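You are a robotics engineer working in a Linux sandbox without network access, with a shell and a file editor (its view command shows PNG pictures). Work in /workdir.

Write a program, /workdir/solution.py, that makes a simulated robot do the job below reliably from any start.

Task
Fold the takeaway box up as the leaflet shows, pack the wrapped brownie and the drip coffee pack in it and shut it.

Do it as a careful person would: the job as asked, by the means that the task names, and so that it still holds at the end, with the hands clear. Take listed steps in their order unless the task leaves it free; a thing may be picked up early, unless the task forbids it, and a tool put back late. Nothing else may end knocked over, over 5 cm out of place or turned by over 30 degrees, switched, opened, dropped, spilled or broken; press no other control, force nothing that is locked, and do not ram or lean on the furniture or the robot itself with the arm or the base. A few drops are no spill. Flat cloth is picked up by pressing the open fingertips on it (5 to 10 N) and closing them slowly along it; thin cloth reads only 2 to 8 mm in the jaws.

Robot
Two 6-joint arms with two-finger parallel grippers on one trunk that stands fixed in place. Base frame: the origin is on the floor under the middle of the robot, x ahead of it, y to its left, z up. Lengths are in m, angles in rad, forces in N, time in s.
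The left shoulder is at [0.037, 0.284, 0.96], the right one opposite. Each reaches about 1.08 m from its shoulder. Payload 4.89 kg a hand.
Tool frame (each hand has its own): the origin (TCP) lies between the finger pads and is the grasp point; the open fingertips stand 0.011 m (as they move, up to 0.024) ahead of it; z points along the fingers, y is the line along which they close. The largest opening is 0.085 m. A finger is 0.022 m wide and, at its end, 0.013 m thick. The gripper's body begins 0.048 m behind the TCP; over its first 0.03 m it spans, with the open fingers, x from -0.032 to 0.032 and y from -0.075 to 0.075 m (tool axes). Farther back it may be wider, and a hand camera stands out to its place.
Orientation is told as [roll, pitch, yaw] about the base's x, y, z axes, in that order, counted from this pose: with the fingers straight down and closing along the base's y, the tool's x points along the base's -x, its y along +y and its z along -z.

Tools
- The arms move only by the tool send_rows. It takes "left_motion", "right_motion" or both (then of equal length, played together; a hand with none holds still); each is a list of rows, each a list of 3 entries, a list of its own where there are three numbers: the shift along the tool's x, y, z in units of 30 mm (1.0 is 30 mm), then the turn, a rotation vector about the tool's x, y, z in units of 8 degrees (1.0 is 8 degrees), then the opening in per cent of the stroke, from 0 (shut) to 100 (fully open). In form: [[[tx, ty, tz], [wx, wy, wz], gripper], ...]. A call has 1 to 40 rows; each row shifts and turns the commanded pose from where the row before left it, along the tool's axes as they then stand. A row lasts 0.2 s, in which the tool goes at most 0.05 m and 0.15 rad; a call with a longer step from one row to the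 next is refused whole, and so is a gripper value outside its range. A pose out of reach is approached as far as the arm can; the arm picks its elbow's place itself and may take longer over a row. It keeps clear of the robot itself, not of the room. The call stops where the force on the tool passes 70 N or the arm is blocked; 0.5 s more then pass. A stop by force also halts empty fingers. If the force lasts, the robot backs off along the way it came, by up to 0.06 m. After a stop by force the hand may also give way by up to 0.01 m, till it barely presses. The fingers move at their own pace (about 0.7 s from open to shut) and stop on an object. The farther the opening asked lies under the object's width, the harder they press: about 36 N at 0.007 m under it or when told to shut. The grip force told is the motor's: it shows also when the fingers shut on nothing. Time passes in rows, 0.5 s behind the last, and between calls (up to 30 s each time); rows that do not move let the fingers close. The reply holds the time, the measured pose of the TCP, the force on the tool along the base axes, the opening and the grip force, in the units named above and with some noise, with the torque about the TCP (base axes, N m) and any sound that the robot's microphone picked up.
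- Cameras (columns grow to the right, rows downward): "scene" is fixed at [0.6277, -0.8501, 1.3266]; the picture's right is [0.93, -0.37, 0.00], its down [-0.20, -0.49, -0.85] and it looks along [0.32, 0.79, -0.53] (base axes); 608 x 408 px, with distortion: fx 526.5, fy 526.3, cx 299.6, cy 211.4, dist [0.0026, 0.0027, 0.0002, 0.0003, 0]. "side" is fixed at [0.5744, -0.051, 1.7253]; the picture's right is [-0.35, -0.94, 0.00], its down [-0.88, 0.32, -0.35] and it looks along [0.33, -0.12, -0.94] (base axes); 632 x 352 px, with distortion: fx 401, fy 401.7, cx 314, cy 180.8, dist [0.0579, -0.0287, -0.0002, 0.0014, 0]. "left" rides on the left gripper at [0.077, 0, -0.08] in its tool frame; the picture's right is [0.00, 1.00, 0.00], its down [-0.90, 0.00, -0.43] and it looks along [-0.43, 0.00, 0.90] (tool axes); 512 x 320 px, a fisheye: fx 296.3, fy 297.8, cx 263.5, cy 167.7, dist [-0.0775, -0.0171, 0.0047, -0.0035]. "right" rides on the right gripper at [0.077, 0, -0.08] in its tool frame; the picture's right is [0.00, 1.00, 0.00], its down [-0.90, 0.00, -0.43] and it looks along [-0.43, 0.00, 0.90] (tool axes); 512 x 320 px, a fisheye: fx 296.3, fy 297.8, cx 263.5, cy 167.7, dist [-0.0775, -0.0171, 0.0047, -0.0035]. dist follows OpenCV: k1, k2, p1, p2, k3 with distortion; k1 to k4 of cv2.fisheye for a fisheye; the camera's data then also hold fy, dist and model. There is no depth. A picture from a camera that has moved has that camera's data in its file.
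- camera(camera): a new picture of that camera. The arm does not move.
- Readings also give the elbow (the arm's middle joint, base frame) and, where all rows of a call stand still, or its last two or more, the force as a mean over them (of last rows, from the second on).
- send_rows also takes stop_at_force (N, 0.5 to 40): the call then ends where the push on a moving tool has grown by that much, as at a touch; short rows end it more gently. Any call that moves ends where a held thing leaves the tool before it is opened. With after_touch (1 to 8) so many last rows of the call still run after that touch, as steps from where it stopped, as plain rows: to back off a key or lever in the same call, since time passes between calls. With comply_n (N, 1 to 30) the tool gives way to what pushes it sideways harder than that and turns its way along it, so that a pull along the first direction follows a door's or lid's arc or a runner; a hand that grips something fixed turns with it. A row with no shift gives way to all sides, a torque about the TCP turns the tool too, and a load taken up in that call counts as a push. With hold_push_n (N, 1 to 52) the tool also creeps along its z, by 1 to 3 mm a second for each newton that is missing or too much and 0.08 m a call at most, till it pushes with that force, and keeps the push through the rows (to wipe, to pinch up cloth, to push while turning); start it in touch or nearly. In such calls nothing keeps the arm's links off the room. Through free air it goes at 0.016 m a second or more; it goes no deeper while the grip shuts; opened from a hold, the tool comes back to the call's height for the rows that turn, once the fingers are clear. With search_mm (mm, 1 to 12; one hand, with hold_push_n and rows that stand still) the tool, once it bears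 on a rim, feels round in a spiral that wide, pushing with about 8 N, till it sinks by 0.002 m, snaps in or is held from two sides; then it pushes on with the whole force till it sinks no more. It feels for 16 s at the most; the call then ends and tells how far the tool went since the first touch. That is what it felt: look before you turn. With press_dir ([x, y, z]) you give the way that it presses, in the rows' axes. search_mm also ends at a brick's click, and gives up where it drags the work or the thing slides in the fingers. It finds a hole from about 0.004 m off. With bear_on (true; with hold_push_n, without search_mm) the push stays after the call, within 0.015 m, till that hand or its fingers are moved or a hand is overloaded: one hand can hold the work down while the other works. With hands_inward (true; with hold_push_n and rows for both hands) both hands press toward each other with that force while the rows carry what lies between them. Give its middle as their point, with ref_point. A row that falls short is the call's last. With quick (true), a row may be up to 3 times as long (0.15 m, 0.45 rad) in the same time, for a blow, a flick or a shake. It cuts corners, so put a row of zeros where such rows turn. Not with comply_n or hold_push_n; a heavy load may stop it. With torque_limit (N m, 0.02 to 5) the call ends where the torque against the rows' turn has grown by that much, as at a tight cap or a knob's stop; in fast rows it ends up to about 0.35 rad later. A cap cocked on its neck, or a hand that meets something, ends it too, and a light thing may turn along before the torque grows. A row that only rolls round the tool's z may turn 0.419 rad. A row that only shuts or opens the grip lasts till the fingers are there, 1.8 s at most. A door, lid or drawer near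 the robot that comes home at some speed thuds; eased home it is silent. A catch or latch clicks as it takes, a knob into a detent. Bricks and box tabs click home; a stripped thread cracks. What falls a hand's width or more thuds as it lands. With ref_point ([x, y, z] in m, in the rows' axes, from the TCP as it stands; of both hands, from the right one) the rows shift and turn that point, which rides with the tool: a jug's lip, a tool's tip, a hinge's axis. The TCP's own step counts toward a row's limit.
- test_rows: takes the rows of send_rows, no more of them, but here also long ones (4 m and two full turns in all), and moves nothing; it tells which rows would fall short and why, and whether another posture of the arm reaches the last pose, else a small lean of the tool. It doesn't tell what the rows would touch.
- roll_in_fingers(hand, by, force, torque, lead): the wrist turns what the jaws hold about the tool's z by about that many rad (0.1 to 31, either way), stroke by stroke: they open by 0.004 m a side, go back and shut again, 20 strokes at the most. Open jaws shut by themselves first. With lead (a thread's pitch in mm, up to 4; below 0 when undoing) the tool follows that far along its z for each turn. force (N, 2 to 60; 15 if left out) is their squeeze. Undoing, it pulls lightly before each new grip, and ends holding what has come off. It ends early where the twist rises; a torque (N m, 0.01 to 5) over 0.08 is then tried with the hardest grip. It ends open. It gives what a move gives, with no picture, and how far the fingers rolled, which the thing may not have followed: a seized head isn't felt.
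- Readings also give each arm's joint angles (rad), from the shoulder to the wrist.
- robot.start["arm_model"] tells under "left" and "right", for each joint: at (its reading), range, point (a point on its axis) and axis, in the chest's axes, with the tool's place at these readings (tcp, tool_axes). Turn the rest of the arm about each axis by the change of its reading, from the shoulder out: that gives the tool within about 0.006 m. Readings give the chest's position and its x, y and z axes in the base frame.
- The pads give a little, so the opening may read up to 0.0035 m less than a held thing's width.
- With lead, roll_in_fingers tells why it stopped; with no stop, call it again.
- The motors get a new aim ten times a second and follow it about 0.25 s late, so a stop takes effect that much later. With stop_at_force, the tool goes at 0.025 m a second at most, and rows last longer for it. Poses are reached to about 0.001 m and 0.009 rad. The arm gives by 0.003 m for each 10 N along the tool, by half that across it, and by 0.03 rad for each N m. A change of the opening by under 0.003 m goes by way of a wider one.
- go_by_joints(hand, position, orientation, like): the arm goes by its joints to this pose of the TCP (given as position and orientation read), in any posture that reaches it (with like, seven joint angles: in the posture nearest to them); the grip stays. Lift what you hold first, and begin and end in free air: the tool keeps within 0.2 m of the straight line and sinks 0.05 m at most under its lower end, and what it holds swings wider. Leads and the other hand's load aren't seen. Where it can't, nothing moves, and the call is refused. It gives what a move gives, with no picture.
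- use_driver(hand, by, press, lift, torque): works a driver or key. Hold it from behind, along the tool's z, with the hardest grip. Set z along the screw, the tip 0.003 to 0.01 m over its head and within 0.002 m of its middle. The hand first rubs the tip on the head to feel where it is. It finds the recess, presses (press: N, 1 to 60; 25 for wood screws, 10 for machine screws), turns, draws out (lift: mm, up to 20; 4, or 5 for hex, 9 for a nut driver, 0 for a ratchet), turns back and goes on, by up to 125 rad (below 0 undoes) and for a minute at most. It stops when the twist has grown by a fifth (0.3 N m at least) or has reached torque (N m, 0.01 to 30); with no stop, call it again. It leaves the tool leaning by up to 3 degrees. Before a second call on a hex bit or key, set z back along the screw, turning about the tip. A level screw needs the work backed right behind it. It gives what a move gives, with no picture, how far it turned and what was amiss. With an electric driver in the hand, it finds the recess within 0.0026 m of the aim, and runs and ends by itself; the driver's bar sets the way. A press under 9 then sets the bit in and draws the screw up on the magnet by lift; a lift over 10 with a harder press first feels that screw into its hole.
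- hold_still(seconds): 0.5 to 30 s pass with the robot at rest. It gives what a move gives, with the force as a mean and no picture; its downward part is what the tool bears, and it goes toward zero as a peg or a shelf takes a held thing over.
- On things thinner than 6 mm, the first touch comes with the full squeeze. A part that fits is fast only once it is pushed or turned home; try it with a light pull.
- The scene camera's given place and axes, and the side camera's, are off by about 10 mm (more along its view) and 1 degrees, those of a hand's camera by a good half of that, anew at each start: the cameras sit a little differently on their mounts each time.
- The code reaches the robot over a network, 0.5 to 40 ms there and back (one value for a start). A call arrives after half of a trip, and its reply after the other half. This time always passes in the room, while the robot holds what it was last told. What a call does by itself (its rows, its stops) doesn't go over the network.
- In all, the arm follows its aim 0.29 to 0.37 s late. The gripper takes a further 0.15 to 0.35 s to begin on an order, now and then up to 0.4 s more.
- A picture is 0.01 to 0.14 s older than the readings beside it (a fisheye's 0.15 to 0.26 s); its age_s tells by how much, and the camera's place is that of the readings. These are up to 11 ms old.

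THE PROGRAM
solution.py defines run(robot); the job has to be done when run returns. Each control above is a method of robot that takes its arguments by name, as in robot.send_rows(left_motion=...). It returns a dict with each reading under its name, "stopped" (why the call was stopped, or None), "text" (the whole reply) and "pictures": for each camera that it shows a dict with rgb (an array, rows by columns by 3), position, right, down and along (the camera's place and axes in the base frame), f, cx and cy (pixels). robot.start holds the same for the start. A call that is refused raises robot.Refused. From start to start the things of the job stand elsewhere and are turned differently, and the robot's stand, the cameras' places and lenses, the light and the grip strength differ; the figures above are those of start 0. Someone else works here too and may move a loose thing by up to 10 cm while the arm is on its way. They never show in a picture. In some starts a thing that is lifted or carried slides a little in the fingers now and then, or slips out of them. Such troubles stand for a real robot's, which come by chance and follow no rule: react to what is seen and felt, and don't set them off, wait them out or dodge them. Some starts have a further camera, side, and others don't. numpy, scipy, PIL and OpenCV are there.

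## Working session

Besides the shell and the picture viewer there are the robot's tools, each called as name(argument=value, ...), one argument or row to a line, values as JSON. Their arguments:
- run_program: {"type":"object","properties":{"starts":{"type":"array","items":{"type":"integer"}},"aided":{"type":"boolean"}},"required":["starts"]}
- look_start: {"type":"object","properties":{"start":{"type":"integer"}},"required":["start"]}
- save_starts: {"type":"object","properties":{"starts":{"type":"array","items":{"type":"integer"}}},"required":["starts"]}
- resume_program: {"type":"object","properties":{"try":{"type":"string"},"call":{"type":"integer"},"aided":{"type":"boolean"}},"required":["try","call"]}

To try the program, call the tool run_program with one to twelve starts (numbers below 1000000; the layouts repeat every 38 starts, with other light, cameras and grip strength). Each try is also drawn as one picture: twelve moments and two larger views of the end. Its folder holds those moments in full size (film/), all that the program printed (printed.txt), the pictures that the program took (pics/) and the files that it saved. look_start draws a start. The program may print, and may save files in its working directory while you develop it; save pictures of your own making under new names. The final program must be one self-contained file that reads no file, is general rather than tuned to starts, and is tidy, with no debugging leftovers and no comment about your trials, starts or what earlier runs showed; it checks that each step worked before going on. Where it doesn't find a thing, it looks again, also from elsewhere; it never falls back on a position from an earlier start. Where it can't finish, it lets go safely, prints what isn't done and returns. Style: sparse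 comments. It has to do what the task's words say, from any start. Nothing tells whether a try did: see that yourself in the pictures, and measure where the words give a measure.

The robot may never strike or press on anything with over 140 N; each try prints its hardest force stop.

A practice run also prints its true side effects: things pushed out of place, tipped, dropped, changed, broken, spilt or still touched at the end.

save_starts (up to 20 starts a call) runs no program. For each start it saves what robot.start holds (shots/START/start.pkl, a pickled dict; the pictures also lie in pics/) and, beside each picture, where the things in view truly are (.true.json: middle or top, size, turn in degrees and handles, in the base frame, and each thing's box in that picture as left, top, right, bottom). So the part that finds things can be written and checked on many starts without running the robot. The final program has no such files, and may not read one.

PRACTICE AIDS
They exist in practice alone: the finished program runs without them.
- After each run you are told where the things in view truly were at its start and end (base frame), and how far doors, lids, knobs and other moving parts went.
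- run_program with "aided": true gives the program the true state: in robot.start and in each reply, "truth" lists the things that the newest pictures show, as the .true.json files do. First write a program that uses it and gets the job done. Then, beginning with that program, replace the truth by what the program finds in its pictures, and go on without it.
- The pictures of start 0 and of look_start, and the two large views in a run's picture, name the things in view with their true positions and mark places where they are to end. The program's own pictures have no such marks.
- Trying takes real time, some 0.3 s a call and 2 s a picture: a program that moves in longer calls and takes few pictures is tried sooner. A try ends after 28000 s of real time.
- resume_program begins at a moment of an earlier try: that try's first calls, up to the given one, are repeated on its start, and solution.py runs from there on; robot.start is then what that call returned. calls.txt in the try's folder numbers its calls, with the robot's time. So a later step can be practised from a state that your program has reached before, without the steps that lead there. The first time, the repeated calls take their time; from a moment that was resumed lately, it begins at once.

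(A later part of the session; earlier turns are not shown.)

```bash
cd /workdir; cat src/c_arms.py src/d_poses.py
```

```text
class Arms:
    """Moves the hands through poses given in the box's frame."""

    def __init__(self, robot):
        self.robot, self.last = robot, robot.start
        self.origin, self.axes = np.zeros(3), np.eye(3)
        self.aims = {s: self.measured(s) for s in HAND}
        self.samples = {s: 0 for s in HAND}
        self.bearing = {s: False for s in HAND}
        self.carrying = False

    def measured(self, s):
        R = Rotation.from_euler('xyz', self.last[HAND[s] + '_orientation']).as_matrix() @ UPRIGHT
        return Pose(1000 * vec(*self.last[HAND[s] + '_position']), R, self.gap(s))

    def local(self, pose):
        return Pose(self.axes.T @ (pose.p - self.origin), self.axes.T @ pose.R, pose.gap)

    def world(self, pose):
        return Pose(self.origin + self.axes @ pose.p, self.axes @ pose.R, pose.gap)

    def aim(self, s):
        return self.local(self.aims[s])

    def pose(self, s):
        return self.local(self.measured(s))

    def gap(self, s):
        return 1000 * self.last[HAND[s] + '_opening']

    def force(self, s):
        return self.axes.T @ vec(*self.last[HAND[s] + '_wrist_force'])

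    def anchor(self, s):
        self.aims[s] = self.measured(s).opened(self.aims[s].gap)
        self.samples[s] = 0

    def sample(self, paths, step):
        now, samples = {s: self.aims[s] for s in paths}, []
        for i in range(max(map(len, paths.values()))):
            goals = {s: self.world(path[min(i, len(path) - 1)]) for s, path in paths.items()}
            size = max(max(np.linalg.norm(goals[s].p - now[s].p) / step,
                           Rotation.from_matrix(now[s].R.T @ goals[s].R).magnitude() / 0.13) for s in paths)
            count = max(1, int(np.ceil(size - 1e-6)))
            samples += [{s: now[s].toward(goals[s], (j + 1) / count) for s in paths} for j in range(count)]
            now = goals
        return samples

    def rows(self, s, samples):
        poses = [self.aims[s]] + [sample[s] for sample in samples]
        return [[(a.R.T @ (b.p - a.p) / 30).tolist(),
                 (Rotation.from_matrix(a.R.T @ b.R).as_rotvec() / np.radians(8)).tolist(),
                 float(np.clip(b.gap / 0.85, 0, 100))] for a, b in zip(poses, poses[1:])]

    def move(self, paths, step=35, wait=0, **options):
        """Returns False if the motion ended early at a touch or with the load lost."""
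        samples = self.sample(paths, step)
        samples += samples[-1:] * wait
        while samples:
            part, samples = samples[:40], samples[40:]
            self.last = self.robot.send_rows(**{HAND[s] + '_motion': self.rows(s, part) for s in paths}, **options)
            stopped, short = self.last['stopped'], 'short by' in self.last['text']
            for s in paths:
                self.aims[s] = part[-1][s]
                if stopped or short or 'hold_push_n' in options:
                    self.anchor(s)
                elif np.linalg.norm(self.force(s)) < 2.2:
                    # Rows are relative, so free readings are averaged into the aim to cancel its offset.
                    self.samples[s] = min(self.samples[s] + 1, 3)
                    self.aims[s] = self.aims[s].toward(self.measured(s).opened(self.aims[s].gap), 1 / self.samples[s])
            if stopped and 'held thing' in stopped:
                if self.carrying:
                    return False
                rest = part[int(re.search(r'row (\d+)', stopped).group(1)) - 1:] + samples
                samples = self.sample({s: [self.local(sample[s]) for sample in rest] for s in paths}, step + 1)
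            elif stopped and 'stop_at_force' in options:
                return False
            elif stopped:
                raise Failed('a hand was stopped: ' + stopped)
            elif short and max(np.linalg.norm(self.aims[s].p - part[-1][s].p) for s in paths) > 15:
                raise Failed('a pose is out of reach')
        return True

    def go(self, s, *path, **options):
        return self.move({s: path}, **options)

    def arrive(self, s, *path, **options):
        self.go(s, *path, **options)
        self.go(s, path[-1])

    def grip(self, s, gap, wait=4):
        self.go(s, self.aim(s).opened(gap), wait=wait)
        return self.gap(s)

    def touch(self, s, z, force=3):
        return not self.go(s, self.aim(s).at_height(z), step=3, stop_at_force=force)

    def push(self, s, pose, force, **options):
        return self.go(s, pose, hold_push_n=force, press_dir=(-pose.R[2]).tolist(), **options)

    def bear(self, s, force, wait=7):
        self.push(s, self.aim(s), force, wait=wait, bear_on=True)
        self.bearing[s] = True

    def relax(self, s, force):
        for _ in range(3):
            sideways = self.force(s)[:2]
            if np.linalg.norm(sideways) < 3:
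                break
            self.push(s, self.aim(s).shift(*sideways / 2.8), force, wait=2, bear_on=True)

    def lift(self, s, z=32):
        self.go(s, self.aim(s).shift(z=z), step=10, wait=1)
        self.anchor(s)
        self.samples[s], self.bearing[s] = 1, False

    def dwell(self, seconds=8):
        self.last = self.robot.hold_still(seconds=seconds)


HALF = 1.5
LID_HINGE = vec(43, 0, 59.8)
LID, FLAP = 84.5, 51.5
FINGERTIPS = vec(*[(a * x, b * y, z) for a in (1, -1) for b in (1, -1) for x, y, z in ((11, 6.35, 0), (9, 13, -4))])
ONE_FINGER = vec(*[(a * x, y, z) for a in (1, -1) for x, y, z in ((11, -3, 0), (11, 3.35, 0), (9, 10, -4))])
HOLD_FRONT = tip_at((-33, -20, 12), lean(-30), 85, x=11)
HOLD_REAR = tip_at((36, 70, 12), lean(), 85, x=-11)


def tips_on(point, normal, R):
    return tip_at(point - normal * (FINGERTIPS @ R.T @ normal).min(), R)


def finger_on(s, point, normal, R):
    return point - normal * (ONE_FINGER * (1, -s, 1) @ R.T @ normal).min()


def camera_pose(eye, target, spin=0, gap=0):
    along = unit(vec(*target) - eye)
    right = unit(heading(90 + spin) - along * (heading(90 + spin) @ along))
    R = turn(right, 25.5) @ frame(along, right)
    return Pose(vec(*eye) - R @ vec(77, 0, -80), R, gap)


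def view(s, gap=0):
    return camera_pose((-100, 210 * s, 250), (30, 20 * s, 20), gap=gap)


def aside(s):
    return Pose(vec(-90, 340 * s, 190), lean(), 0)


def hold_side(s):
    return tip_at((0, 80 * s, 12), lean(), 85)


def lid_axes(back, lid):
    return vec(44, 0, HALF) + 58 * way(back), way(back + lid), way(back + lid + 90)


def wing_edge(s, back, lid, press=0, tilt=20, up=0, v=97):
    hinge, along, inner = lid_axes(back, lid)
    point = hinge + (77 - (v - 78) * 0.327 - press) * along + s * v * V - HALF * inner
    return tip_at(point, turn(Z, 18 * s) @ lean(0, tilt * s), x=11, y=0 if up else 6.35 * s, up=up)


def lid_pinch(back, slope, gap=0, sink=1):
    hinge, along, inner = lid_axes(back, slope - back)
    R = frame(V - along, inner)
    return Pose(hinge + 62 * along - 50 * V - sink * Z, R, gap).back(24)


def front_edge(a, press=0, tilt=0, up=0):
    point = vec(-44, -50, HALF) + (58.3 - press) * way(180 - a) + HALF * way(270 - a)
    return tip_at(point, lean(-tilt), x=-11, up=up)


def front_face(s, a):
    R = lean(-np.interp(a, (40, 60, 100, 150), (45, 45, 35, 20)), s * np.interp(a, (60, 120), (0, 18)))
    point = vec(-44, 50 * s, HALF) + np.interp(a, (40, 90, 150), (50, 42, 44)) * way(180 - a) + HALF * way(270 - a)
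    return tips_on(point, way(270 - a), R)


def ear_face(k, s, a, wall=90):
    """k is +1 for an ear of the back wall and -1 for one of the front wall."""
    up, inner = vec(k * cos(wall), 0, sin(wall)), vec(-k * sin(wall), 0, cos(wall))
    e = max(a, -4)
    along, normal = cos(e) * s * V + sin(e) * inner, sin(e) * s * V - cos(e) * inner
    swing = 40 * vec(k * (sin(e) - sin(a)), s * (cos(a) - cos(e)), 0)
    R = turn(Z, -k * s * np.interp(a, (-30, 0, 60), (4, 12, 0))) @ lean(
        -k * np.interp(a, (60, 130), (0, 6)), s * np.interp(a, (-20, 0, 60, 130), (53, 51, 44, 28)))
    point = vec(44 * k, 85 * s, HALF) + 10 * up + np.interp(a, (0, 90), (30, 27)) * along + HALF * normal + swing
    return tips_on(point, normal, R).at_height(np.interp(a, (-50, -5, 30, 60, 100, 120, 150), (10, 5.5, 8, 13, 19, 19, 13)))


def side_point(s, outer, top, inner, reach):
    """A point on the outside of the side's inner wall, and the normal there."""
    def along(a):
        return vec(0, s * cos(a), sin(a))
    normal = along(outer + top + inner - 90)
    hinge = vec(0, 88 * s, HALF) + 58.3 * along(outer) + 6.7 * along(outer + top)
    return hinge + reach * along(outer + top + inner) + HALF * normal, normal


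def side_edge(s, inner, press=0):
    return tip_at(side_point(s, 0, 0, inner, 59 - press)[0], lean(spin=-90 * s), x=-11)


def side_flat(s, outer, inner, lap=14):
    point = side_point(s, outer, 0, inner, 59)[0] + (0, s * lap * np.tan(np.radians(max(outer + inner - 90, 0))), -lap)
    return tip_at(point, lean(spin=-90 * s), x=-11)


def side_face(s, outer, top, inner, reach, tilt, gap):
    R = lean(0, s * tilt)
    return tip_at(finger_on(s, *side_point(s, outer, top, inner, reach), R), R, gap, y=-s * (gap / 2 + 3))


def side_pinch(s, gap, z, tilt):
    width = max(gap, 9.7)
    return tip_at((0, s * (90.5 if gap else 89.5), z), lean(0, s * tilt), width, y=s * width / 2).opened(gap)


def wall_grip(s, gap=0):
    return tip_at((-8, 84.7 * s, 23), lean(-12), 9.7).opened(gap)


def wall_top(s):
    return tip_at((0, 89.5 * s, 61.3), lean(0, 25 * s, -90 * s), x=-2.7)


def flap_pinch(s, slope, a, gap=0):
    along = way(slope + a)
    R = frame(-cos(30) * s * V - sin(30) * along, -s * way(slope + a + 90))
    return Pose(LID_HINGE + LID * way(slope) + 24 * along + 48 * s * V, R, gap).back(24)


def wing_pinch(s, slope, a, gap=0):
    inner = way(slope + 90)
    along = s * cos(a) * V + sin(a) * inner
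    R = frame(-cos(30) * along - sin(30) * way(slope), sin(a) * V - s * cos(a) * inner)
    return Pose(LID_HINGE + 46 * way(slope) + 77 * s * V + 20 * along, R, gap).back(24)


def wing_face(s, slope, a, gap=45):
    """With no gap given, the second finger backs the lid."""
    inner = way(slope + 90)
    R = frame(-cos(30) * s * V - sin(30) * way(slope), -s * inner)
    normal = s * sin(a) * V - cos(a) * inner
    point = LID_HINGE + 50 * way(slope) + s * (77 + 35 * cos(a)) * V + 35 * sin(a) * inner + HALF * normal
    point = finger_on(s, point, normal, R)
    if gap is None:
        gap = (point - LID_HINGE) @ inner - 1
    return tip_at(point, R, gap, y=-s * (gap / 2 + 3))


def lid_back(s, slope):
    R = lean(0, 25 * s)
    if slope < 90:
        return tip_at(LID_HINGE + (LID + HALF) * way(slope) + 10 * s * V, R, x=11, up=18)
    return tips_on(LID_HINGE + 68 * way(slope) + HALF * way(slope - 90) + 16 * s * V, way(slope - 90), R)


def flap_tip(s, u, z, tilt):
    pose = tip_at((0, 32 * s, 0), lean(tilt, 18 * s)).at_height(z)
    corner = pose.p + pose.R @ vec(-11, 0, 24)
    contact = corner + pose.R[:, 2] * (z + 8 - corner[2]) / pose.R[2, 2]
    return pose.shift(u=u - contact[0])


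def lid_top(s, u, z):
    return tip_at((u, 35 * s, 0), lean(0, 25 * s, -90 * s)).at_height(z)


def back_face(s, u):
    return tip_at((u, 0, 0), lean(0, 22 * s), x=11).at_height(45)
```

```bash
cd /workdir; cat src/e_steps.py
```

```text
def bite(arms, s, edge, direction, force, clear=0.3):
    """Presses a fingertip's side against the cut edge of a flat panel, so that friction can lift it."""
    start = edge(0, -9).shift(z=9)
    arms.arrive(s, start.shift(z=110), start.shift(z=30), start)
    z = clear + (arms.aim(s).p[2] - edge(0, 0).p[2] if arms.touch(s, -4) else 0)
    arms.go(s, edge(0, -6).shift(z=z), step=5)
    for press in (1, 3.5, 6, 8.5, 11):
        arms.go(s, edge(0, press).shift(z=z), step=3)
        if -arms.force(s) @ direction > force:
            break
    return press, z


def raise_back(job):
    arms, s = job.arms, RIGHT
    job.hold(LEFT, HOLD_FRONT, 40)
    press, z = bite(arms, s, lambda a, press: wing_edge(s, 0, a, press), -U, 9)

    def edge(a):
        return wing_edge(s, 0, a, press).shift(z=z)

    def under(back, lid, press=0):
        return wing_edge(s, back, lid, press, 35, 12, 95)

    arms.go(s, *map(edge, (2, 5, 10, 15, 20, 25, 30, 35, 40, 45, 50)), step=8)
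    arms.go(s, edge(40), edge(30), edge(25).shift(u=14), under(0, 20, -12))
    arms.go(s, under(0, 20, 4), step=4)
    arms.go(s, *[under(*k, 3) for k in ((3, 28), (10, 35), (20, 42), (30, 48), (40, 53), (50, 58), (65, 65))], step=8)
    arms.go(s, under(50, 55), under(35, 40), under(30, 30).shift(15, -40, 15), under(30, 30).shift(15, -70, 60))
    job.look(s, {'back': 22, 'lid': 40})
    ready = lid_pinch(22, 62, 85, 0)
    arms.arrive(s, ready.back(70).shift(z=40), ready.back(70))
    arms.go(s, ready, step=15)
    job.pinch(s, 1.5, 6, 'the lid')
    arms.go(s, *[lid_pinch(*k) for k in ((40, 70), (60, 80), (90, 88), (105, 85), (120, 80), (138, 75), (148, 72))], step=10)
    arms.go(s, *[lid_pinch(back, 72) for back in (156, 162, 168)], step=5)
    arms.dwell()
    arms.go(s, *[lid_pinch(*k) for k in ((150, 68), (135, 66), (120, 62), (100, 58), (75, 48))], step=10)
    free = lid_pinch(75, 48, 70, 0)
    arms.go(s, free, wait=3)
    arms.go(s, free.shift(-10, -90, 10), free.shift(-30, -130, 50))
    job.look(s, {'back': 85, 'lid': -45})


def raise_front(job):
    arms, s = job.arms, RIGHT
    arms.lift(LEFT, 40)
    job.hold(LEFT, HOLD_REAR, 40, HOLD_REAR.shift(u=-30, z=20), HOLD_REAR.shift(u=-20))
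    arms.go(s, front_edge(0).shift(-10, -90, 120))
    press, z = bite(arms, s, front_edge, U, 7)

    def edge(a):
        return front_edge(a, press).shift(z=z)

    arms.go(s, *map(edge, (3, 8, 15, 25, 33, 40)), step=8)
    arms.go(s, edge(30), edge(20).shift(u=-12), front_edge(15, -10, 20, 7))
    arms.go(s, *[front_edge(*k, 7) for k in ((15, 3, 20), (22, 3, 28), (30, 2, 36), (38, 2, 45))], step=5)
    arms.go(s, *[front_face(s, a) for a in range(45, 151, 15)], step=10)
    arms.go(s, front_face(s, 160), front_face(s, 170), step=5)
    arms.dwell()
    arms.go(s, *[front_face(s, a) for a in (160, 140, 120, 100, 80, 70)], step=10)
    arms.go(s, front_face(s, 70).shift(-20, -70, 40))
    job.look(s, {'front': 88})


def fold_ear(job, k, s):
    arms = job.arms

    def face(a):
        return ear_face(k, s, a, np.interp(a, (100, 160), (90, 87)))

    start = face(-50).shift(u=9 * k)
    arms.go(s, start.shift(v=70 * s, z=90), start.shift(v=50 * s, z=40), start.shift(v=35 * s, z=6))
    arms.go(s, start)
    for part in ((-50, -38, -25, -12, 0), (15, 30, 45, 60), (75, 88), (105,), (120, 135, 150, 154)):
        arms.go(s, *map(face, part), step=8)
    arms.dwell()
    arms.go(s, *map(face, (135, 110, 90, 75)), face(75).shift(v=55 * s, z=30), step=12)


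def fold_ears(job, s):
    arms = job.arms
    if s == LEFT:
        arms.lift(LEFT, 100)
        arms.move({LEFT: [view(LEFT)], RIGHT: [hold_side(RIGHT).shift(z=80)]})
    else:
        arms.lift(LEFT)
    job.hold(-s, hold_side(-s), 35)
    for k in (-1, 1):
        fold_ear(job, k, s)
    job.look(s, {('ear', -1, s): 90, ('ear', 1, s): 90})


def square_walls(job):
    arms, s = job.arms, LEFT
    start = front_face(s, 60)
    arms.go(s, start.shift(-10, 110, 60), start.shift(-10, 110, 30), start.shift(u=-10), start, front_face(s, 74))
    arms.go(s, front_face(s, 84), front_face(s, 97), step=3, stop_at_force=4)
    arms.go(s, front_face(s, 75), step=6)

    def under(back, lid, press=0):
        return wing_edge(s, back, lid, press, 35, 16)

    arms.go(s, start.shift(-10, 110, 60), under(78, -45, -20).shift(v=70), under(78, -45, -20))
    arms.go(s, under(78, -45), under(92, -45), under(92, -25), step=6)
    arms.go(s, under(88, -45, -10), under(88, -45, -15).shift(v=70), step=12)
    job.look(s, {'front': 90, 'back': 90})


def raise_side(job, s):
    arms = job.arms
    press, z = bite(arms, s, lambda a, press: side_edge(s, a, press), -s * V, 10, 0.7)
    arms.go(s, *[side_edge(s, a, np.interp(a, (25, 60), (press, 3))).shift(z=z) for a in (3, 8, 15, 25, 33, 40, 48, 54)], step=8)
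    arms.go(s, side_edge(s, 40, 1).shift(z=z), side_edge(s, 25, -4).shift(z=z), side_flat(s, 0, 16).shift(v=10 * s))
    arms.go(s, *[side_flat(s, *k) for k in ((0, 16), (2, 22), (8, 28), (18, 34), (30, 40), (48, 42), (60, 42), (75, 40), (92, 38))], step=8)
    arms.dwell()
    arms.go(s, side_flat(s, 70, 30), side_flat(s, 50, 20), side_flat(s, 45, 15).shift(v=25 * s), side_flat(s, 45, 15).shift(v=45 * s, z=60))
    job.look(s, {('outer', s): 50, ('top', s): 5, ('inner', s): 25})


def lock_side(job, s):
    arms = job.arms
    start = side_face(s, 40, 0, 10, 8, 66, 0)
    arms.go(s, start.shift(v=70 * s, z=90), start.shift(v=70 * s, z=50), start.shift(v=30 * s, z=-5))

    def roll(*stages):
        arms.go(s, *[side_face(s, *k) for k in stages], step=6)

    roll((40, 0, 15, 8, 66, 0), (52, 0, 20, 8, 66, 0), (62, 0, 20, 8, 60, 0))
    roll((72, 0, 20, 8, 52, 0), (82, 0, 20, 8, 44, 0), (88, 1, 22, 8, 38, 0))
    roll((88, 1, 22, 8, 38, 48), (88, 1, 22, 8, 38, 48))
    roll((90, 35, 28, 8, 36, 48), (90, 65, 30, 9, 30, 48))
    roll((90, 95, 32, 10, 20, 48), (90, 108, 36, 11, 16, 48))
    arms.dwell(5)
    roll((90, 88, 48, 20, 16, 48), (90, 80, 58, 32, 14, 48))
    for k in ((38, 25, 7), (28, 19, 3), (18, 17, 0)):
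        arms.go(s, side_pinch(s, *k), step=5, wait=3)
    arms.go(s, side_pinch(s, 0, 17, 0), step=5)
    job.pinch(s, 7.5, 12, 'the doubled side wall')
    clicked = False
    while not clicked and arms.force(s)[2] < 50 and arms.pose(s).height() > 7:
        arms.go(s, arms.aim(s).shift(z=-4), step=2)
        clicked = 'click' in arms.last['text']
    arms.go(s, arms.pose(s).opened(0), step=5)
    arms.grip(s, 30, 3)
    arms.go(s, arms.aim(s).shift(z=70))
    if not clicked:
        raise Failed('the side wall did not click home')
    job.look(s, {('outer', s): 90, ('top', s): 85, ('inner', s): 95})


def grip_wall(job, s):
    arms = job.arms
    arms.arrive(s, wall_grip(s, 30).back(110), wall_grip(s, 30).back(60))
    arms.go(s, wall_grip(s, 30), step=12)
    job.pinch(s, 7.5, 12, 'the side wall')
    arms.bear(s, 12, 3)


def let_wall(job, s):
    arms = job.arms
    arms.go(s, arms.aim(s).shift(z=0.5))
    arms.anchor(s)
    arms.grip(s, 30, 3)
    arms.go(s, wall_grip(s, 30).back(75))
    arms.bearing[s] = False


def fold_flap(job):
    arms, s = job.arms, RIGHT
    ready = flap_pinch(s, 47, 0, 70)
    arms.go(s, ready.back(60).shift(-30, 0, 50), ready.back(50))
    arms.go(s, ready, step=12)
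    job.pinch(s, 1.5, 6, 'the flap')
    arms.go(s, *[flap_pinch(s, 47, a) for a in range(10, 101, 10)], step=10)
    arms.dwell(5)
    arms.go(s, flap_pinch(s, 47, 85), flap_pinch(s, 47, 70), flap_pinch(s, 42, 55))
    arms.grip(s, 45, 3)
    arms.go(s, arms.aim(s).back(85))
    job.look(s, {'flap': 56, 'lid': -48})


def fold_wing(job, s):
    arms = job.arms
    ready = wing_pinch(s, 44, 0, 55)
    arms.go(s, ready.back(70).shift(z=30), ready.back(50))
    arms.go(s, ready, step=12)
    job.pinch(s, 1.5, 6, 'the wing')
    arms.go(s, *[wing_pinch(s, 44, a) for a in range(10, 91, 10)], step=10)
    arms.dwell(4)
    arms.go(s, *[wing_pinch(s, 44, a) for a in (78, 64, 51)])
    arms.grip(s, 36, 3)
    arms.go(s, arms.aim(s).back(45), wing_pinch(s, 44, 30, 45).back(50).shift(v=15 * s), wing_face(s, 44, 28).back(30))
    arms.go(s, *[wing_face(s, 44, a) for a in (33, 48, 62, 75, 90, 105, 120)], step=8)
    arms.go(s, *[wing_face(s, 44, a, None) for a in (135, 147, 160)], step=5, wait=3)
    arms.dwell()
    arms.go(s, wing_face(s, 34, 160, None), step=5)
    arms.go(s, wing_face(s, 40, 135), wing_face(s, 42, 110), wing_face(s, 42, 80), wing_face(s, 42, 80).back(50), step=8)
    job.look(s, {('wing', s): 92, 'lid': -52})


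def fold_box(job):
    raise_back(job)
    raise_front(job)
    fold_ears(job, RIGHT)
    fold_ears(job, LEFT)
    square_walls(job)
    raise_side(job, LEFT)
    lock_side(job, LEFT)
    take_left_wall(job)
    raise_side(job, RIGHT)
    lock_side(job, RIGHT)
    fold_flap(job)
    fold_wing(job, RIGHT)
    take_right_wall(job)
    fold_wing(job, LEFT)
    free_tray(job)


def take_left_wall(job):
    grip_wall(job, LEFT)
    job.arms.lift(RIGHT, 90)
    job.look(RIGHT)


def take_right_wall(job):
    grip_wall(job, RIGHT)
    let_wall(job, LEFT)
    job.look(LEFT)


def free_tray(job):
    let_wall(job, RIGHT)
    job.arms.move({s: [aside(s)] for s in HAND})


def item_grip(item, along, gap):
    R = frame(along * sin(item.tilt) - Z * cos(item.tilt), np.cross(Z, along))
    return tip_at(item.centre - along * (item.size[0] / 2 - 22), R, 47).at_height(2).opened(gap)


def item_place(s, z, gap):
    return tip_at((0, 14 * s, z), lean(spin=-90 * s), 47).opened(gap)


def pack(job, name):
    arms = job.arms
    item = job.find(name)
    s = LEFT if item.centre[1] > 0 else RIGHT
    job.look(s)
    for z in (150, 45, 45):
        along = heading(item.yaw)
        along *= np.sign(along @ (item.centre - arms.local(Pose(vec(60, 420 * s, 0), UPRIGHT)).p))
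        arms.arrive(s, item_grip(item, along, 75).shift(z=z))
        item = job.find(name, s)
    gap = item.size[1] - 5
    arms.go(s, item_grip(item, along, 75), step=6, stop_at_force=5)
    arms.grip(s, gap, 5)
    arms.carrying = True
    held = item_grip(item, along, gap)
    arms.arrive(s, held.shift(z=60), held.shift(z=125), item_place(s, 130, gap).shift(v=130 * s), item_place(s, 125, gap), item_place(s, 80, gap), step=25)
    job.find(name, s)
    arms.go(s, item_place(s, 47, gap), step=4, stop_at_force=2.5)
    arms.carrying = False
    arms.grip(s, item.size[1] + 4, 5)
    arms.go(s, arms.aim(s).shift(z=6), step=6)
    arms.grip(s, 30)
    arms.go(s, arms.aim(s).shift(z=90))
    job.find(name, s)
    job.look(s)
    arms.go(s, aside(s))


def swing_lid(job):
    arms, s = job.arms, LEFT
    job.hold(RIGHT, wall_top(RIGHT).shift(z=8), 30, wall_top(RIGHT).shift(v=-50, z=80))
    start = lid_back(s, 34).shift(u=12)
    arms.go(s, start.shift(v=120, z=70), start.shift(v=20, z=70), start)
    arms.go(s, *[lid_back(s, a) for a in (40, 52, 65, 78, 91, 105, 120, 135, 150, 160, 168)], step=10)
    arms.dwell()
    arms.go(s, lid_back(s, 150), lid_back(s, 130), lid_back(s, 120).shift(z=25), step=10)
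    job.look(s, {'lid': 48})


def tuck_flap(job):
    arms, s = job.arms, LEFT
    slope = job.angles['back'] + job.angles['lid']
    u, _, z = LID_HINGE + LID * way(slope) + FLAP * way(slope + job.angles['flap'])
    start = flap_tip(s, u - 14, z - 15, 24)
    arms.arrive(s, start.shift(-25, 80, 60), start.shift(-20, 0, 40), start)
    arms.go(s, *[flap_tip(s, u + a * (-38 - u), z - 15 + b * (79 - z), tilt)
                 for a, b, tilt in ((0, 0, 24), (0.27, 0.48, 20), (0.62, 0.83, 12), (1, 1, 2))], step=5)
    arms.bear(s, 15)
    arms.lift(RIGHT)
    arms.go(RIGHT, lid_top(RIGHT, 10, 125).shift(v=-55), lid_top(RIGHT, 10, 125))
    arms.go(RIGHT, *[lid_top(RIGHT, *k) for k in ((10, 100), (8, 90), (6, 82), (4, 76))], step=4)
    arms.lift(s, 8)
    arms.go(s, arms.aim(s).shift(-25, 0, 4), arms.aim(s).shift(-25, 90, 50))
    arms.go(RIGHT, *[lid_top(RIGHT, *k) for k in ((0, 70), (-3, 66), (-6, 63), (-8, 60), (-8, 58))], step=4)
    arms.dwell()
    arms.lift(RIGHT, 25)
    arms.go(RIGHT, wall_top(RIGHT).shift(v=-30, z=50))
    job.look(s, {'back': 82, 'lid': 99, 'flap': 79})


def square_box(job):
    arms, s = job.arms, LEFT
    job.hold(RIGHT, wall_top(RIGHT).shift(z=8), 30)
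    arms.go(s, back_face(s, 70).shift(v=60, z=70), back_face(s, 70).shift(z=30), back_face(s, 70))
    for u in (54, 49, 46, 44.5, 43):
        arms.go(s, back_face(s, u), step=4)
        if arms.force(s)[0] > 4.5:
            break
    arms.dwell(4)
    arms.go(s, back_face(s, 62), step=5)
    arms.go(s, back_face(s, 62).shift(z=60))
    arms.lift(RIGHT)
    arms.go(RIGHT, aside(RIGHT).shift(u=40, v=60))
    job.look(s, {'back': 90, 'lid': 91, 'flap': 88})
```

```bash
cd /workdir; cat tools.py; cat dev/model.py; cat dev/mock.py
```

```text
import json, pickle, glob, os
import numpy as np, cv2
from PIL import Image
def truth(s):
    d={}
    for f in glob.glob(f'shots/{s}/pics/*.true.json'):
        for t in json.load(open(f))['things']: d[t['name']]=t
    return d
def up(path,out,k=2,crop=None):
    im=Image.open(path)
    if crop: im=im.crop(crop)
    im.resize((int(im.width*k),int(im.height*k)),Image.LANCZOS).save(out)
def sheet(paths,out,cols=3,k=1.0):
    ims=[Image.open(p).convert('RGB') if isinstance(p,str) else Image.fromarray(p) for p in paths]
    w=max(i.width for i in ims); h=max(i.height for i in ims)
    w=int(w*k);h=int(h*k)
    S=Image.new('RGB',(w*cols,h*((len(ims)+cols-1)//cols)))
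    for n,i in enumerate(ims):
        S.paste(i.resize((int(i.width*k),int(i.height*k)),Image.LANCZOS),(n%cols*w,n//cols*h))
    S.save(out)
def loadpic(path):
    c=json.load(open(path.replace('.png','.json')))
    for k in ('position','right','down','along','dist'): c[k]=np.array(c[k],float)
    c['rgb']=np.array(Image.open(path).convert('RGB'))
    return c
def project(c,P):
    P=np.asarray(P,float); d=P-c['position']
    x,y,z=d@c['right'],d@c['down'],d@c['along']
    k=c['dist']
    if c['model']=='fisheye':
        r=np.hypot(x,y)+1e-12; t=np.arctan2(r,z); t2=t*t
        s=t*(1+t2*(k[0]+t2*(k[1]+t2*(k[2]+t2*k[3]))))/r
        s=np.where(t<1.15,s,1e3)
        a,b=x*s,y*s
    else:
        a,b=x/z,y/z; r2=a*a+b*b; s=1+r2*(k[0]+r2*(k[1]+r2*k[4]))
        a,b=a*s+2*k[2]*a*b+k[3]*(r2+2*a*a), b*s+k[2]*(r2+2*b*b)+2*k[3]*a*b
    return np.stack([c['f']*a+c['cx'],c['fy']*b+c['cy']],-1)
def ortho(c,o,ex,ey,xr,yr,res):
    xs=np.arange(xr[0],xr[1],res); ys=np.arange(yr[0],yr[1],res)
    P=np.asarray(o)+xs[None,:,None]*np.asarray(ex)+ys[:,None,None]*np.asarray(ey)
    uv=project(c,P).astype(np.float32)
    return cv2.remap(c['rgb'],uv[...,0],uv[...,1],cv2.INTER_CUBIC)
def grid(im,xr,yr,res,st=0.01):
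    im=im.copy()
    o=im.copy()
    for x in np.arange(np.ceil(xr[0]/st)*st,xr[1],st):
        i=int(round((x-xr[0])/res)); cv2.line(o,(i,0),(i,im.shape[0]),(0,0,255),1)
    for y in np.arange(np.ceil(yr[0]/st)*st,yr[1],st):
        i=int(round((y-yr[0])/res)); cv2.line(o,(0,i),(im.shape[1],i),(0,0,255),1)
    im=cv2.addWeighted(im,0.75,o,0.25,0)
    for x in np.arange(np.ceil(xr[0]/st/2)*st*2,xr[1],2*st):
        cv2.putText(im,'%d'%round(x*1000),(int((x-xr[0])/res)-10,12),0,0.4,(255,255,255),1)
    for y in np.arange(np.ceil(yr[0]/st/2)*st*2,yr[1],2*st):
        cv2.putText(im,'%d'%round(y*1000),(0,int((y-yr[0])/res)+4),0,0.4,(255,255,255),1)
    return im
"""Offline geometry (mm, box frame): panels, gripper boxes, IK, clearance, drawing."""
import pickle, numpy as np, cv2
from scipy.spatial.transform import Rotation as Rot
from scipy.optimize import least_squares
exec(open('/workdir/dev/lib0.py').read().split('class Bot')[0])
def mir(P,su=1,sv=1): return [(su*a,sv*b) for a,b in P]
PAN={}
def panel(n,par,piv,ax,poly): PAN[n]=(par,A(piv[0],piv[1],1.5),A(*ax),np.array(poly,float))
panel('base',None,(0,0),(1,0,0),[(-44,-88),(44,-88),(44,88),(-44,88)])
panel('F','base',(-44,0),(0,1,0),[(-44,-86.5),(-102.3,-86.5),(-102.3,86.5),(-44,86.5)])
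panel('B','base',(44,0),(0,-1,0),[(44,-86.5),(102,-86.5),(102,86.5),(44,86.5)])
panel('lid','B',(102,0),(0,-1,0),[(102,-78),(186.5,-78),(186.5,78),(102,78)])
panel('flap','lid',(186.5,0),(0,-1,0),[(186.5,-73),(222,-73),(233,-66),(238,-53),(238,53),(233,66),(222,73),(186.5,73)])
for s,n in ((1,'L'),(-1,'R')):
    ear=[(46.5,85),(100.5,85),(100,101),(84,125.5),(46.5,125.5)]
    panel('eF'+n,'F',(0,85*s),(s,0,0),mir(ear,-1,s)); panel('eB'+n,'B',(0,85*s),(s,0,0),mir(ear,1,s))
    panel('o'+n,'base',(0,88*s),(s,0,0),mir([(-45.5,88),(45.5,88),(45.5,146.3),(-45.5,146.3)],1,s))
    panel('t'+n,'o'+n,(0,146.3*s),(s,0,0),mir([(-42,146.3),(42,146.3),(42,153),(-42,153)],1,s))
    panel('i'+n,'t'+n,(0,153*s),(s,0,0),mir([(-41.5,153),(41.5,153),(38.5,209.5),(-38.5,209.5)],1,s))
    panel('w'+n,'lid',(0,77*s),(s,0,0),mir([(104,77),(179,77),(163,127),(150,125),(128,113),(111,95)],1,s))
def poses(ang):
    T={}
    for n,(par,piv,ax,poly) in PAN.items():
        R=Rot.from_rotvec(ax*np.radians(ang.get(n,0))).as_matrix(); t=piv-R@piv
        if par: Rp,tp=T[par]; R,t=Rp@R,Rp@t+tp
        T[n]=(R,t)
    return T
_S={}
def samples(n,st=3):
    if n not in _S:
        p=PAN[n][3]; o=[]
        for a,b in zip(p,np.roll(p,-1,0)):
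            k=int(np.linalg.norm(b-a)/2)+1; o+=list(a+(b-a)*np.arange(k)[:,None]/k)
        lo,hi=p.min(0),p.max(0)
        o+=[(x,y) for x in np.arange(lo[0],hi[0],st) for y in np.arange(lo[1],hi[1],st) if cv2.pointPolygonTest(p.astype(np.float32),(float(x),float(y)),False)>0]
        o=np.array(o); _S[n]=np.c_[o,np.full(len(o),1.5)]
    return _S[n]
def tipz(op): return np.interp(op,[0,20.6,42.9,64,85],[23.9,24.0,22.0,17.9,10.9])
def hand_boxes(op):
    h=op/2; t=tipz(op); B={}
    for s,n in ((1,'+'),(-1,'-')):
        def bx(k,x,y0,y1,z0,z1): B[k+n]=(A(-x,min(s*y0,s*y1),z0),A(x,max(s*y0,s*y1),z1))
        bx('pad',11,h,h+6.35,t-37.5,t); bx('back',9,h+6.35,h+13,t-37.5,t-4)
        bx('fol',13.5,h+6,h+34,t-62,t-30); bx('kn',19,10,h+20,-80,t-40); bx('cpl',9,30,63+op/7,-90,-42)
    B['palm']=(A(-32,-42,-100),A(32,42,-48)); B['body']=(A(-40,-40,-200),A(40,40,-100)); B['wrist']=(A(-50,-50,-290),A(50,50,-190))
    B['cam']=(A(30,-22,-125),A(96,22,-78)); B['side']=(A(-58,-25,-125),A(-30,25,-80))
    return B
def boxdist(P,lo,hi):
    d=np.maximum(lo-P,P-hi); return np.linalg.norm(np.maximum(d,0),axis=1)+np.minimum(d.max(1),0)
def hand_pts(op,st=8):
    o=[]
    for lo,hi in hand_boxes(op).values():
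        g=np.stack(np.meshgrid(*[np.linspace(a,b,int((b-a)/st)+2) for a,b in zip(lo,hi)],indexing='ij'),-1).reshape(-1,3)
        o.append(g[((g==lo)|(g==hi)).any(1)])
    return np.vstack(o)
def clear(tcp,R,op,ang,lim=4,skip=()):
    out={}; T=poses(ang); B=hand_boxes(op)
    for n,(Rp,tp) in T.items():
        if n in skip: continue
        P=(samples(n)@Rp.T+tp-tcp)@R
        for k,(lo,hi) in B.items():
            d=boxdist(P,lo,hi).min()-1.5
            if d<lim: out[n+':'+k]=round(float(d),1)
    for k,(lo,hi) in B.items():
        z=tcp[2]+np.minimum(R[2]*lo,R[2]*hi).sum()
        if z<lim and k[:3]!='pad': out['board:'+k]=round(float(z),1)
    return out
def hands(a,b):
    P=(hand_pts(a[2])@a[1].T+a[0]-b[0])@b[1]
    return min((round(float(boxdist(P,lo,hi).min()),1),k) for k,(lo,hi) in hand_boxes(b[2]).items())
ARM=pickle.load(open('/workdir/shots/2/start.pkl','rb'))['arm_model']
J=[0,1,3,4,5,6]
def fk(h,q):
    m=ARM[h]; R=np.eye(3); t=np.zeros(3); pts=[]
    for j,a in zip(J,q):
        p=A(*m['point'][j]); pts.append(R@p+t+A(0,0,.96))
        Rj=Rot.from_rotvec(unit(m['axis'][j])*(a-m['at'][j])).as_matrix()
        t=R@(p-Rj@p)+t; R=R@Rj
    return R@A(*m['tcp'])+t+A(0,0,.96),R@np.array(m['tool_axes']).T,np.array(pts)
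def ik(h,p,R,q0=None):
    m=ARM[h]; rg=np.array(m['range'])[J]
    q0=np.array(m['at'])[J] if q0 is None else q0
    def f(q):
        a,b,_=fk(h,q); return np.r_[a-p,0.2*Rot.from_matrix(b@R.T).as_rotvec()]
    r=least_squares(f,q0,bounds=(rg[:,0],rg[:,1]),max_nfev=60)
    return r.x,np.linalg.norm(r.fun)*1000
def draw(items,ang,views=((0,0),(90,0),(0,90)),k=1.1,size=(520,420),label=''):
    """items: [(tcp,R,op)], views: (azimuth, elevation); azimuth 0 looks along +u"""
    out=[]
    for az,el in views:
        V=rz(az)@ry(el); fw,lf,upv=V.T
        pr=lambda P:np.c_[size[0]/2-k*(P@lf),size[1]*(0.88 if el<60 else 0.5)-k*(P@upv)]
        im=np.full((size[1],size[0],3),255,np.uint8); F=[]
        for n,(Rp,tp) in poses(ang).items():
            p=PAN[n][3]; P=np.c_[p,np.full(len(p),1.5)]@Rp.T+tp; F.append((P,(150,90,0)))
        for (tcp,R,op),c in zip(items,((200,0,0),(0,0,200),(0,140,0))):
            for lo,hi in hand_boxes(op).values():
                F.append((np.array([[x,y,z] for x in (lo[0],hi[0]) for y in (lo[1],hi[1]) for z in (lo[2],hi[2])])@R.T+tcp,c))
        for P,c in F:
            hll=cv2.convexHull((pr(P)*16).astype(np.int32)); o=im.copy(); cv2.fillConvexPoly(o,hll,c,cv2.LINE_AA,4); im=cv2.addWeighted(im,.88,o,.12,0); cv2.polylines(im,[hll],True,c,1,cv2.LINE_AA,4)
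        cv2.putText(im,label,(4,14),0,.5,(0,0,0),1); out.append(im)
    return np.hstack(out)
"""Kinematic dry run: logs both hands' poses (box frame) per row."""
import sys, pickle, types
import numpy as np
sys.path[:0]=['/workdir','/workdir/dev']
S=types.ModuleType('S'); sys.modules['S']=S
for f in ('a_base','c_arms','d_poses','e_steps'): exec(open(f'/workdir/src/{f}.py').read(),S.__dict__)
from S import *
class Mock:
    def __init__(m,O):
        m.P={s:Pose(O+aside(s).p,lean(),85) for s in HAND}; m.log=[]; m.tag=''; m.start=m.rep(); m.O=O; m.t=0
    def rep(m,stop=None):
        r=dict(stopped=stop,text='click')
        for s,h in HAND.items():
            p=m.P[s]; r.update({h+'_position':p.p/1e3,h+'_orientation':Rotation.from_matrix(p.R@UPRIGHT.T).as_euler('xyz'),h+'_opening':p.gap/1e3,h+'_wrist_force':[0,0,0]})
        return r
    def hold_still(m,seconds): m.t+=seconds; return m.rep()
    def send_rows(m,left_motion=None,right_motion=None,**kw):
        rows={s:r for s,r in ((1,left_motion),(-1,right_motion)) if r}; m.t+=.6
        for i in range(len(next(iter(rows.values())))):
            m.t+=.2
            for s,r in rows.items():
                p=m.P[s]; m.P[s]=Pose(p.p+p.R@np.array(r[i][0])*30,p.R@Rotation.from_rotvec(np.array(r[i][1])*np.radians(8)).as_matrix(),r[i][2]*.85)
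                if 'stop_at_force' in kw and m.P[s].height()<m.O[2]:
                    m.P[s]=m.P[s].at_height(m.O[2]); return m.rep('touch')
            m.log.append((m.tag,{s:m.P[s].shift(*-m.O) for s in HAND},tuple(rows)))
        return m.rep()
class Item(NamedTuple):
    centre: np.ndarray; yaw: float; size: tuple; tilt: float
class Job:
    def __init__(j,m): j.m=m; j.arms=Arms(m); j.arms.origin=m.O; j.angles={}
    def hold(j,s,pose,force,*via):
        j.arms.arrive(s,*via,pose.shift(z=8),pose); j.arms.touch(s,pose.height()-(16 if pose.height()<30 else 8)); j.look(-s)
    def look(j,s,exp={}): j.angles.update(exp); j.arms.go(s,view(s,j.arms.aim(s).gap),wait=2)
    def pinch(j,s,*a): j.arms.grip(s,0)
    def find(j,n,s=None): return Item(vec(150,-220,8),20,(95,48,16),28) if n=='coffee' else Item(vec(150,250,8),-20,(75,46,17),18)
STEPS=['raise_back(j)','raise_front(j)','fold_ears(j,-1)','fold_ears(j,1)','square_walls(j)','raise_side(j,1)','lock_side(j,1)','take_left_wall(j)','raise_side(j,-1)','lock_side(j,-1)','fold_flap(j)','fold_wing(j,-1)','take_right_wall(j)','fold_wing(j,1)','free_tray(j)','pack(j,"coffee")','pack(j,"brownie")','swing_lid(j)','tuck_flap(j)','square_box(j)']
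def dry():
    m=Mock(vec(700,-40,748)); j=Job(m); j.arms.go(1,HOLD_FRONT.shift(z=100))
    for st in STEPS: m.tag=st; eval(st)
    return m
if __name__=='__main__':
    import model as M
    m=dry(); print(len(m.log),m.t)
    for st in STEPS:
        L=[(i,P) for i,(t,P,_) in enumerate(m.log) if t==st]
        d=[(M.hands(P[1],P[-1]),i-L[0][0]) for i,P in L[::2]]
        print(st,len(L),min(d))
```

```bash
cd /workdir; cat dev/scan2.py | head -120; ls shots/0 shots/0/pics; cat shots/0/pics/*scene.true.json | head -60; ls runs | tail -5; ls runs/063 runs/063/pics
```

```text
import sys; sys.path[:0]=['/workdir','/workdir/dev']
from scan import *
m=dry(); G=eval(sys.argv[1]); log=m.log; only=sys.argv[2:] 
print(' '*18,*[f'{str(g).replace(" ",""):>17}' for g in G])
for st in STEPS:
    if st.startswith(('pack','free')) or only and not st.startswith(tuple(only)): continue
    m.log=[l for l in log if l[0]==st]; o=scan(G,m)
    print(f'{st:18}',*[f"{max(-99,o['elb'][0][i]):4.0f}{o['elb'][1][i][-1]}{o['wr'][0][i]:3.0f}{o['wr'][1][i][-1]}{o['arms'][0][i]:4.0f}   |" for i in range(len(G))])
shots/0:
pics
start.pkl

shots/0/pics:
000_left.json
000_left.png
000_left.true.json
000_right.json
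000_right.png
000_right.true.json
000_scene.json
000_scene.png
000_scene.true.json
000_side.json
000_side.png
000_side.true.json
{"time_s": 0.0, "things": [{"name": "takeaway box", "centre": [0.798, -0.142, 0.749], "size": [0.176, 0.088, 0.003], "yaw": -90.0, "tilt": 0, "foot_top_z": [0.748, 0.751], "box": [200, 226, 280, 299]}, {"name": "wrapped brownie", "centre": [0.897, 0.13, 0.756], "size": [0.075, 0.046, 0.017], "yaw": -33.0, "tilt": 0, "foot_top_z": [0.748, 0.765], "box": [224, 165, 262, 183]}, {"name": "takeaway box inside", "top": [0.802, -0.142, 0.751], "size": [0.132, 0.061], "yaw": -90.0}, {"name": "drip coffee pack", "centre": [0.986, -0.415, 0.756], "size": [0.095, 0.048, 0.016], "yaw": 157.0, "tilt": 0, "foot_top_z": [0.748, 0.764], "box": [382, 315, 455, 348]}, {"name": "takeaway box right front ear", "centre": [0.727, -0.246, 0.749], "handles": [[0.731, -0.259, 0.749]], "moves": "turns", "axis": [-1.0, 0.0, 0.0], "pivot": [0.725, -0.227, 0.749], "now": -0.0, "shut_open": [90.0, 0.0], "box": [192, 297, 232, 322]}, {"name": "takeaway box front wall", "centre": [0.726, -0.142, 0.749], "moves": "turns", "axis": [0.0, 1.0, 0.0], "pivot": [0.754, -0.142, 0.749], "now": 0.0, "shut_open": [90.0, 0.0], "box": [169, 239, 227, 309]}, {"name": "takeaway box right inner wall", "centre": [0.799, -0.323, 0.749], "handles": [[0.799, -0.344, 0.749]], "moves": "turns", "axis": [-1.0, 0.0, 0.0], "pivot": [0.799, -0.295, 0.749], "now": -0.0, "shut_open": [90.0, 0.0], "box": [242, 309, 305, 352]}, {"name": "takeaway box right wall top", "centre": [0.799, -0.292, 0.749], "moves": "turns", "axis": [-1.0, 0.0, 0.0], "pivot": [0.799, -0.288, 0.749], "now": -0.0, "shut_open": [90.0, 0.0], "box": [240, 306, 292, 325]}, {"name": "takeaway box right outer wall", "centre": [0.799, -0.259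, 0.749], "moves": "turns", "axis": [-1.0, 0.0, 0.0], "pivot": [0.799, -0.23, 0.749], "now": 0.0, "shut_open": [90.0, 0.0], "box": [228, 283, 294, 324]}, {"name": "takeaway box left inner wall", "centre": [0.798, 0.04, 0.749], "handles": [[0.798, 0.06, 0.749]], "moves": "turns", "axis": [1.0, 0.0, 0.0], "pivot": [0.798, 0.011, 0.749], "now": -0.0, "shut_open": [90.0, 0.0], "box": [188, 197, 234, 220]}, {"name": "takeaway box right back ear", "centre": [0.87, -0.245, 0.749], "handles": [[0.866, -0.258, 0.749]], "moves": "turns", "axis": [-1.0, 0.0, 0.0], "pivot": [0.872, -0.226, 0.749], "now": 0.0, "shut_open": [90.0, 0.0], "box": [281, 272, 313, 296]}, {"name": "takeaway box left wall top", "centre": [0.798, 0.008, 0.749], "moves": "turns", "axis": [1.0, 0.0, 0.0], "pivot": [0.798, 0.005, 0.749], "now": -0.0, "shut_open": [90.0, 0.0], "box": [193, 210, 235, 221]}, {"name": "takeaway box left front ear", "centre": [0.727, -0.038, 0.749], "handles": [[0.73, -0.025, 0.749]], "moves": "turns", "axis": [1.0, 0.0, 0.0], "pivot": [0.724, -0.057, 0.749], "now": -0.0, "shut_open": [90.0, 0.0], "box": [169, 229, 199, 247]}, {"name": "takeaway box left outer wall", "centre": [0.798, -0.024, 0.749], "moves": "turns", "axis": [1.0, 0.0, 0.0], "pivot": [0.798, -0.053, 0.749], "now": 0.0, "shut_open": [90.0, 0.0], "box": [192, 211, 245, 238]}, {"name": "takeaway box back wall", "centre": [0.872, -0.142, 0.749], "moves": "turns", "axis": [0.0, -1.0, 0.0], "pivot": [0.842, -0.142, 0.749], "now": -0.0, "shut_open": [90.0, 0.0], "box": [246, 220, 311, 282]}]}059_start2
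060_start2
061_start2
062_start2
063_start2ls: cannot access 'runs/063': No such file or directory
ls: cannot access 'runs/063/pics': No such file or directory
```

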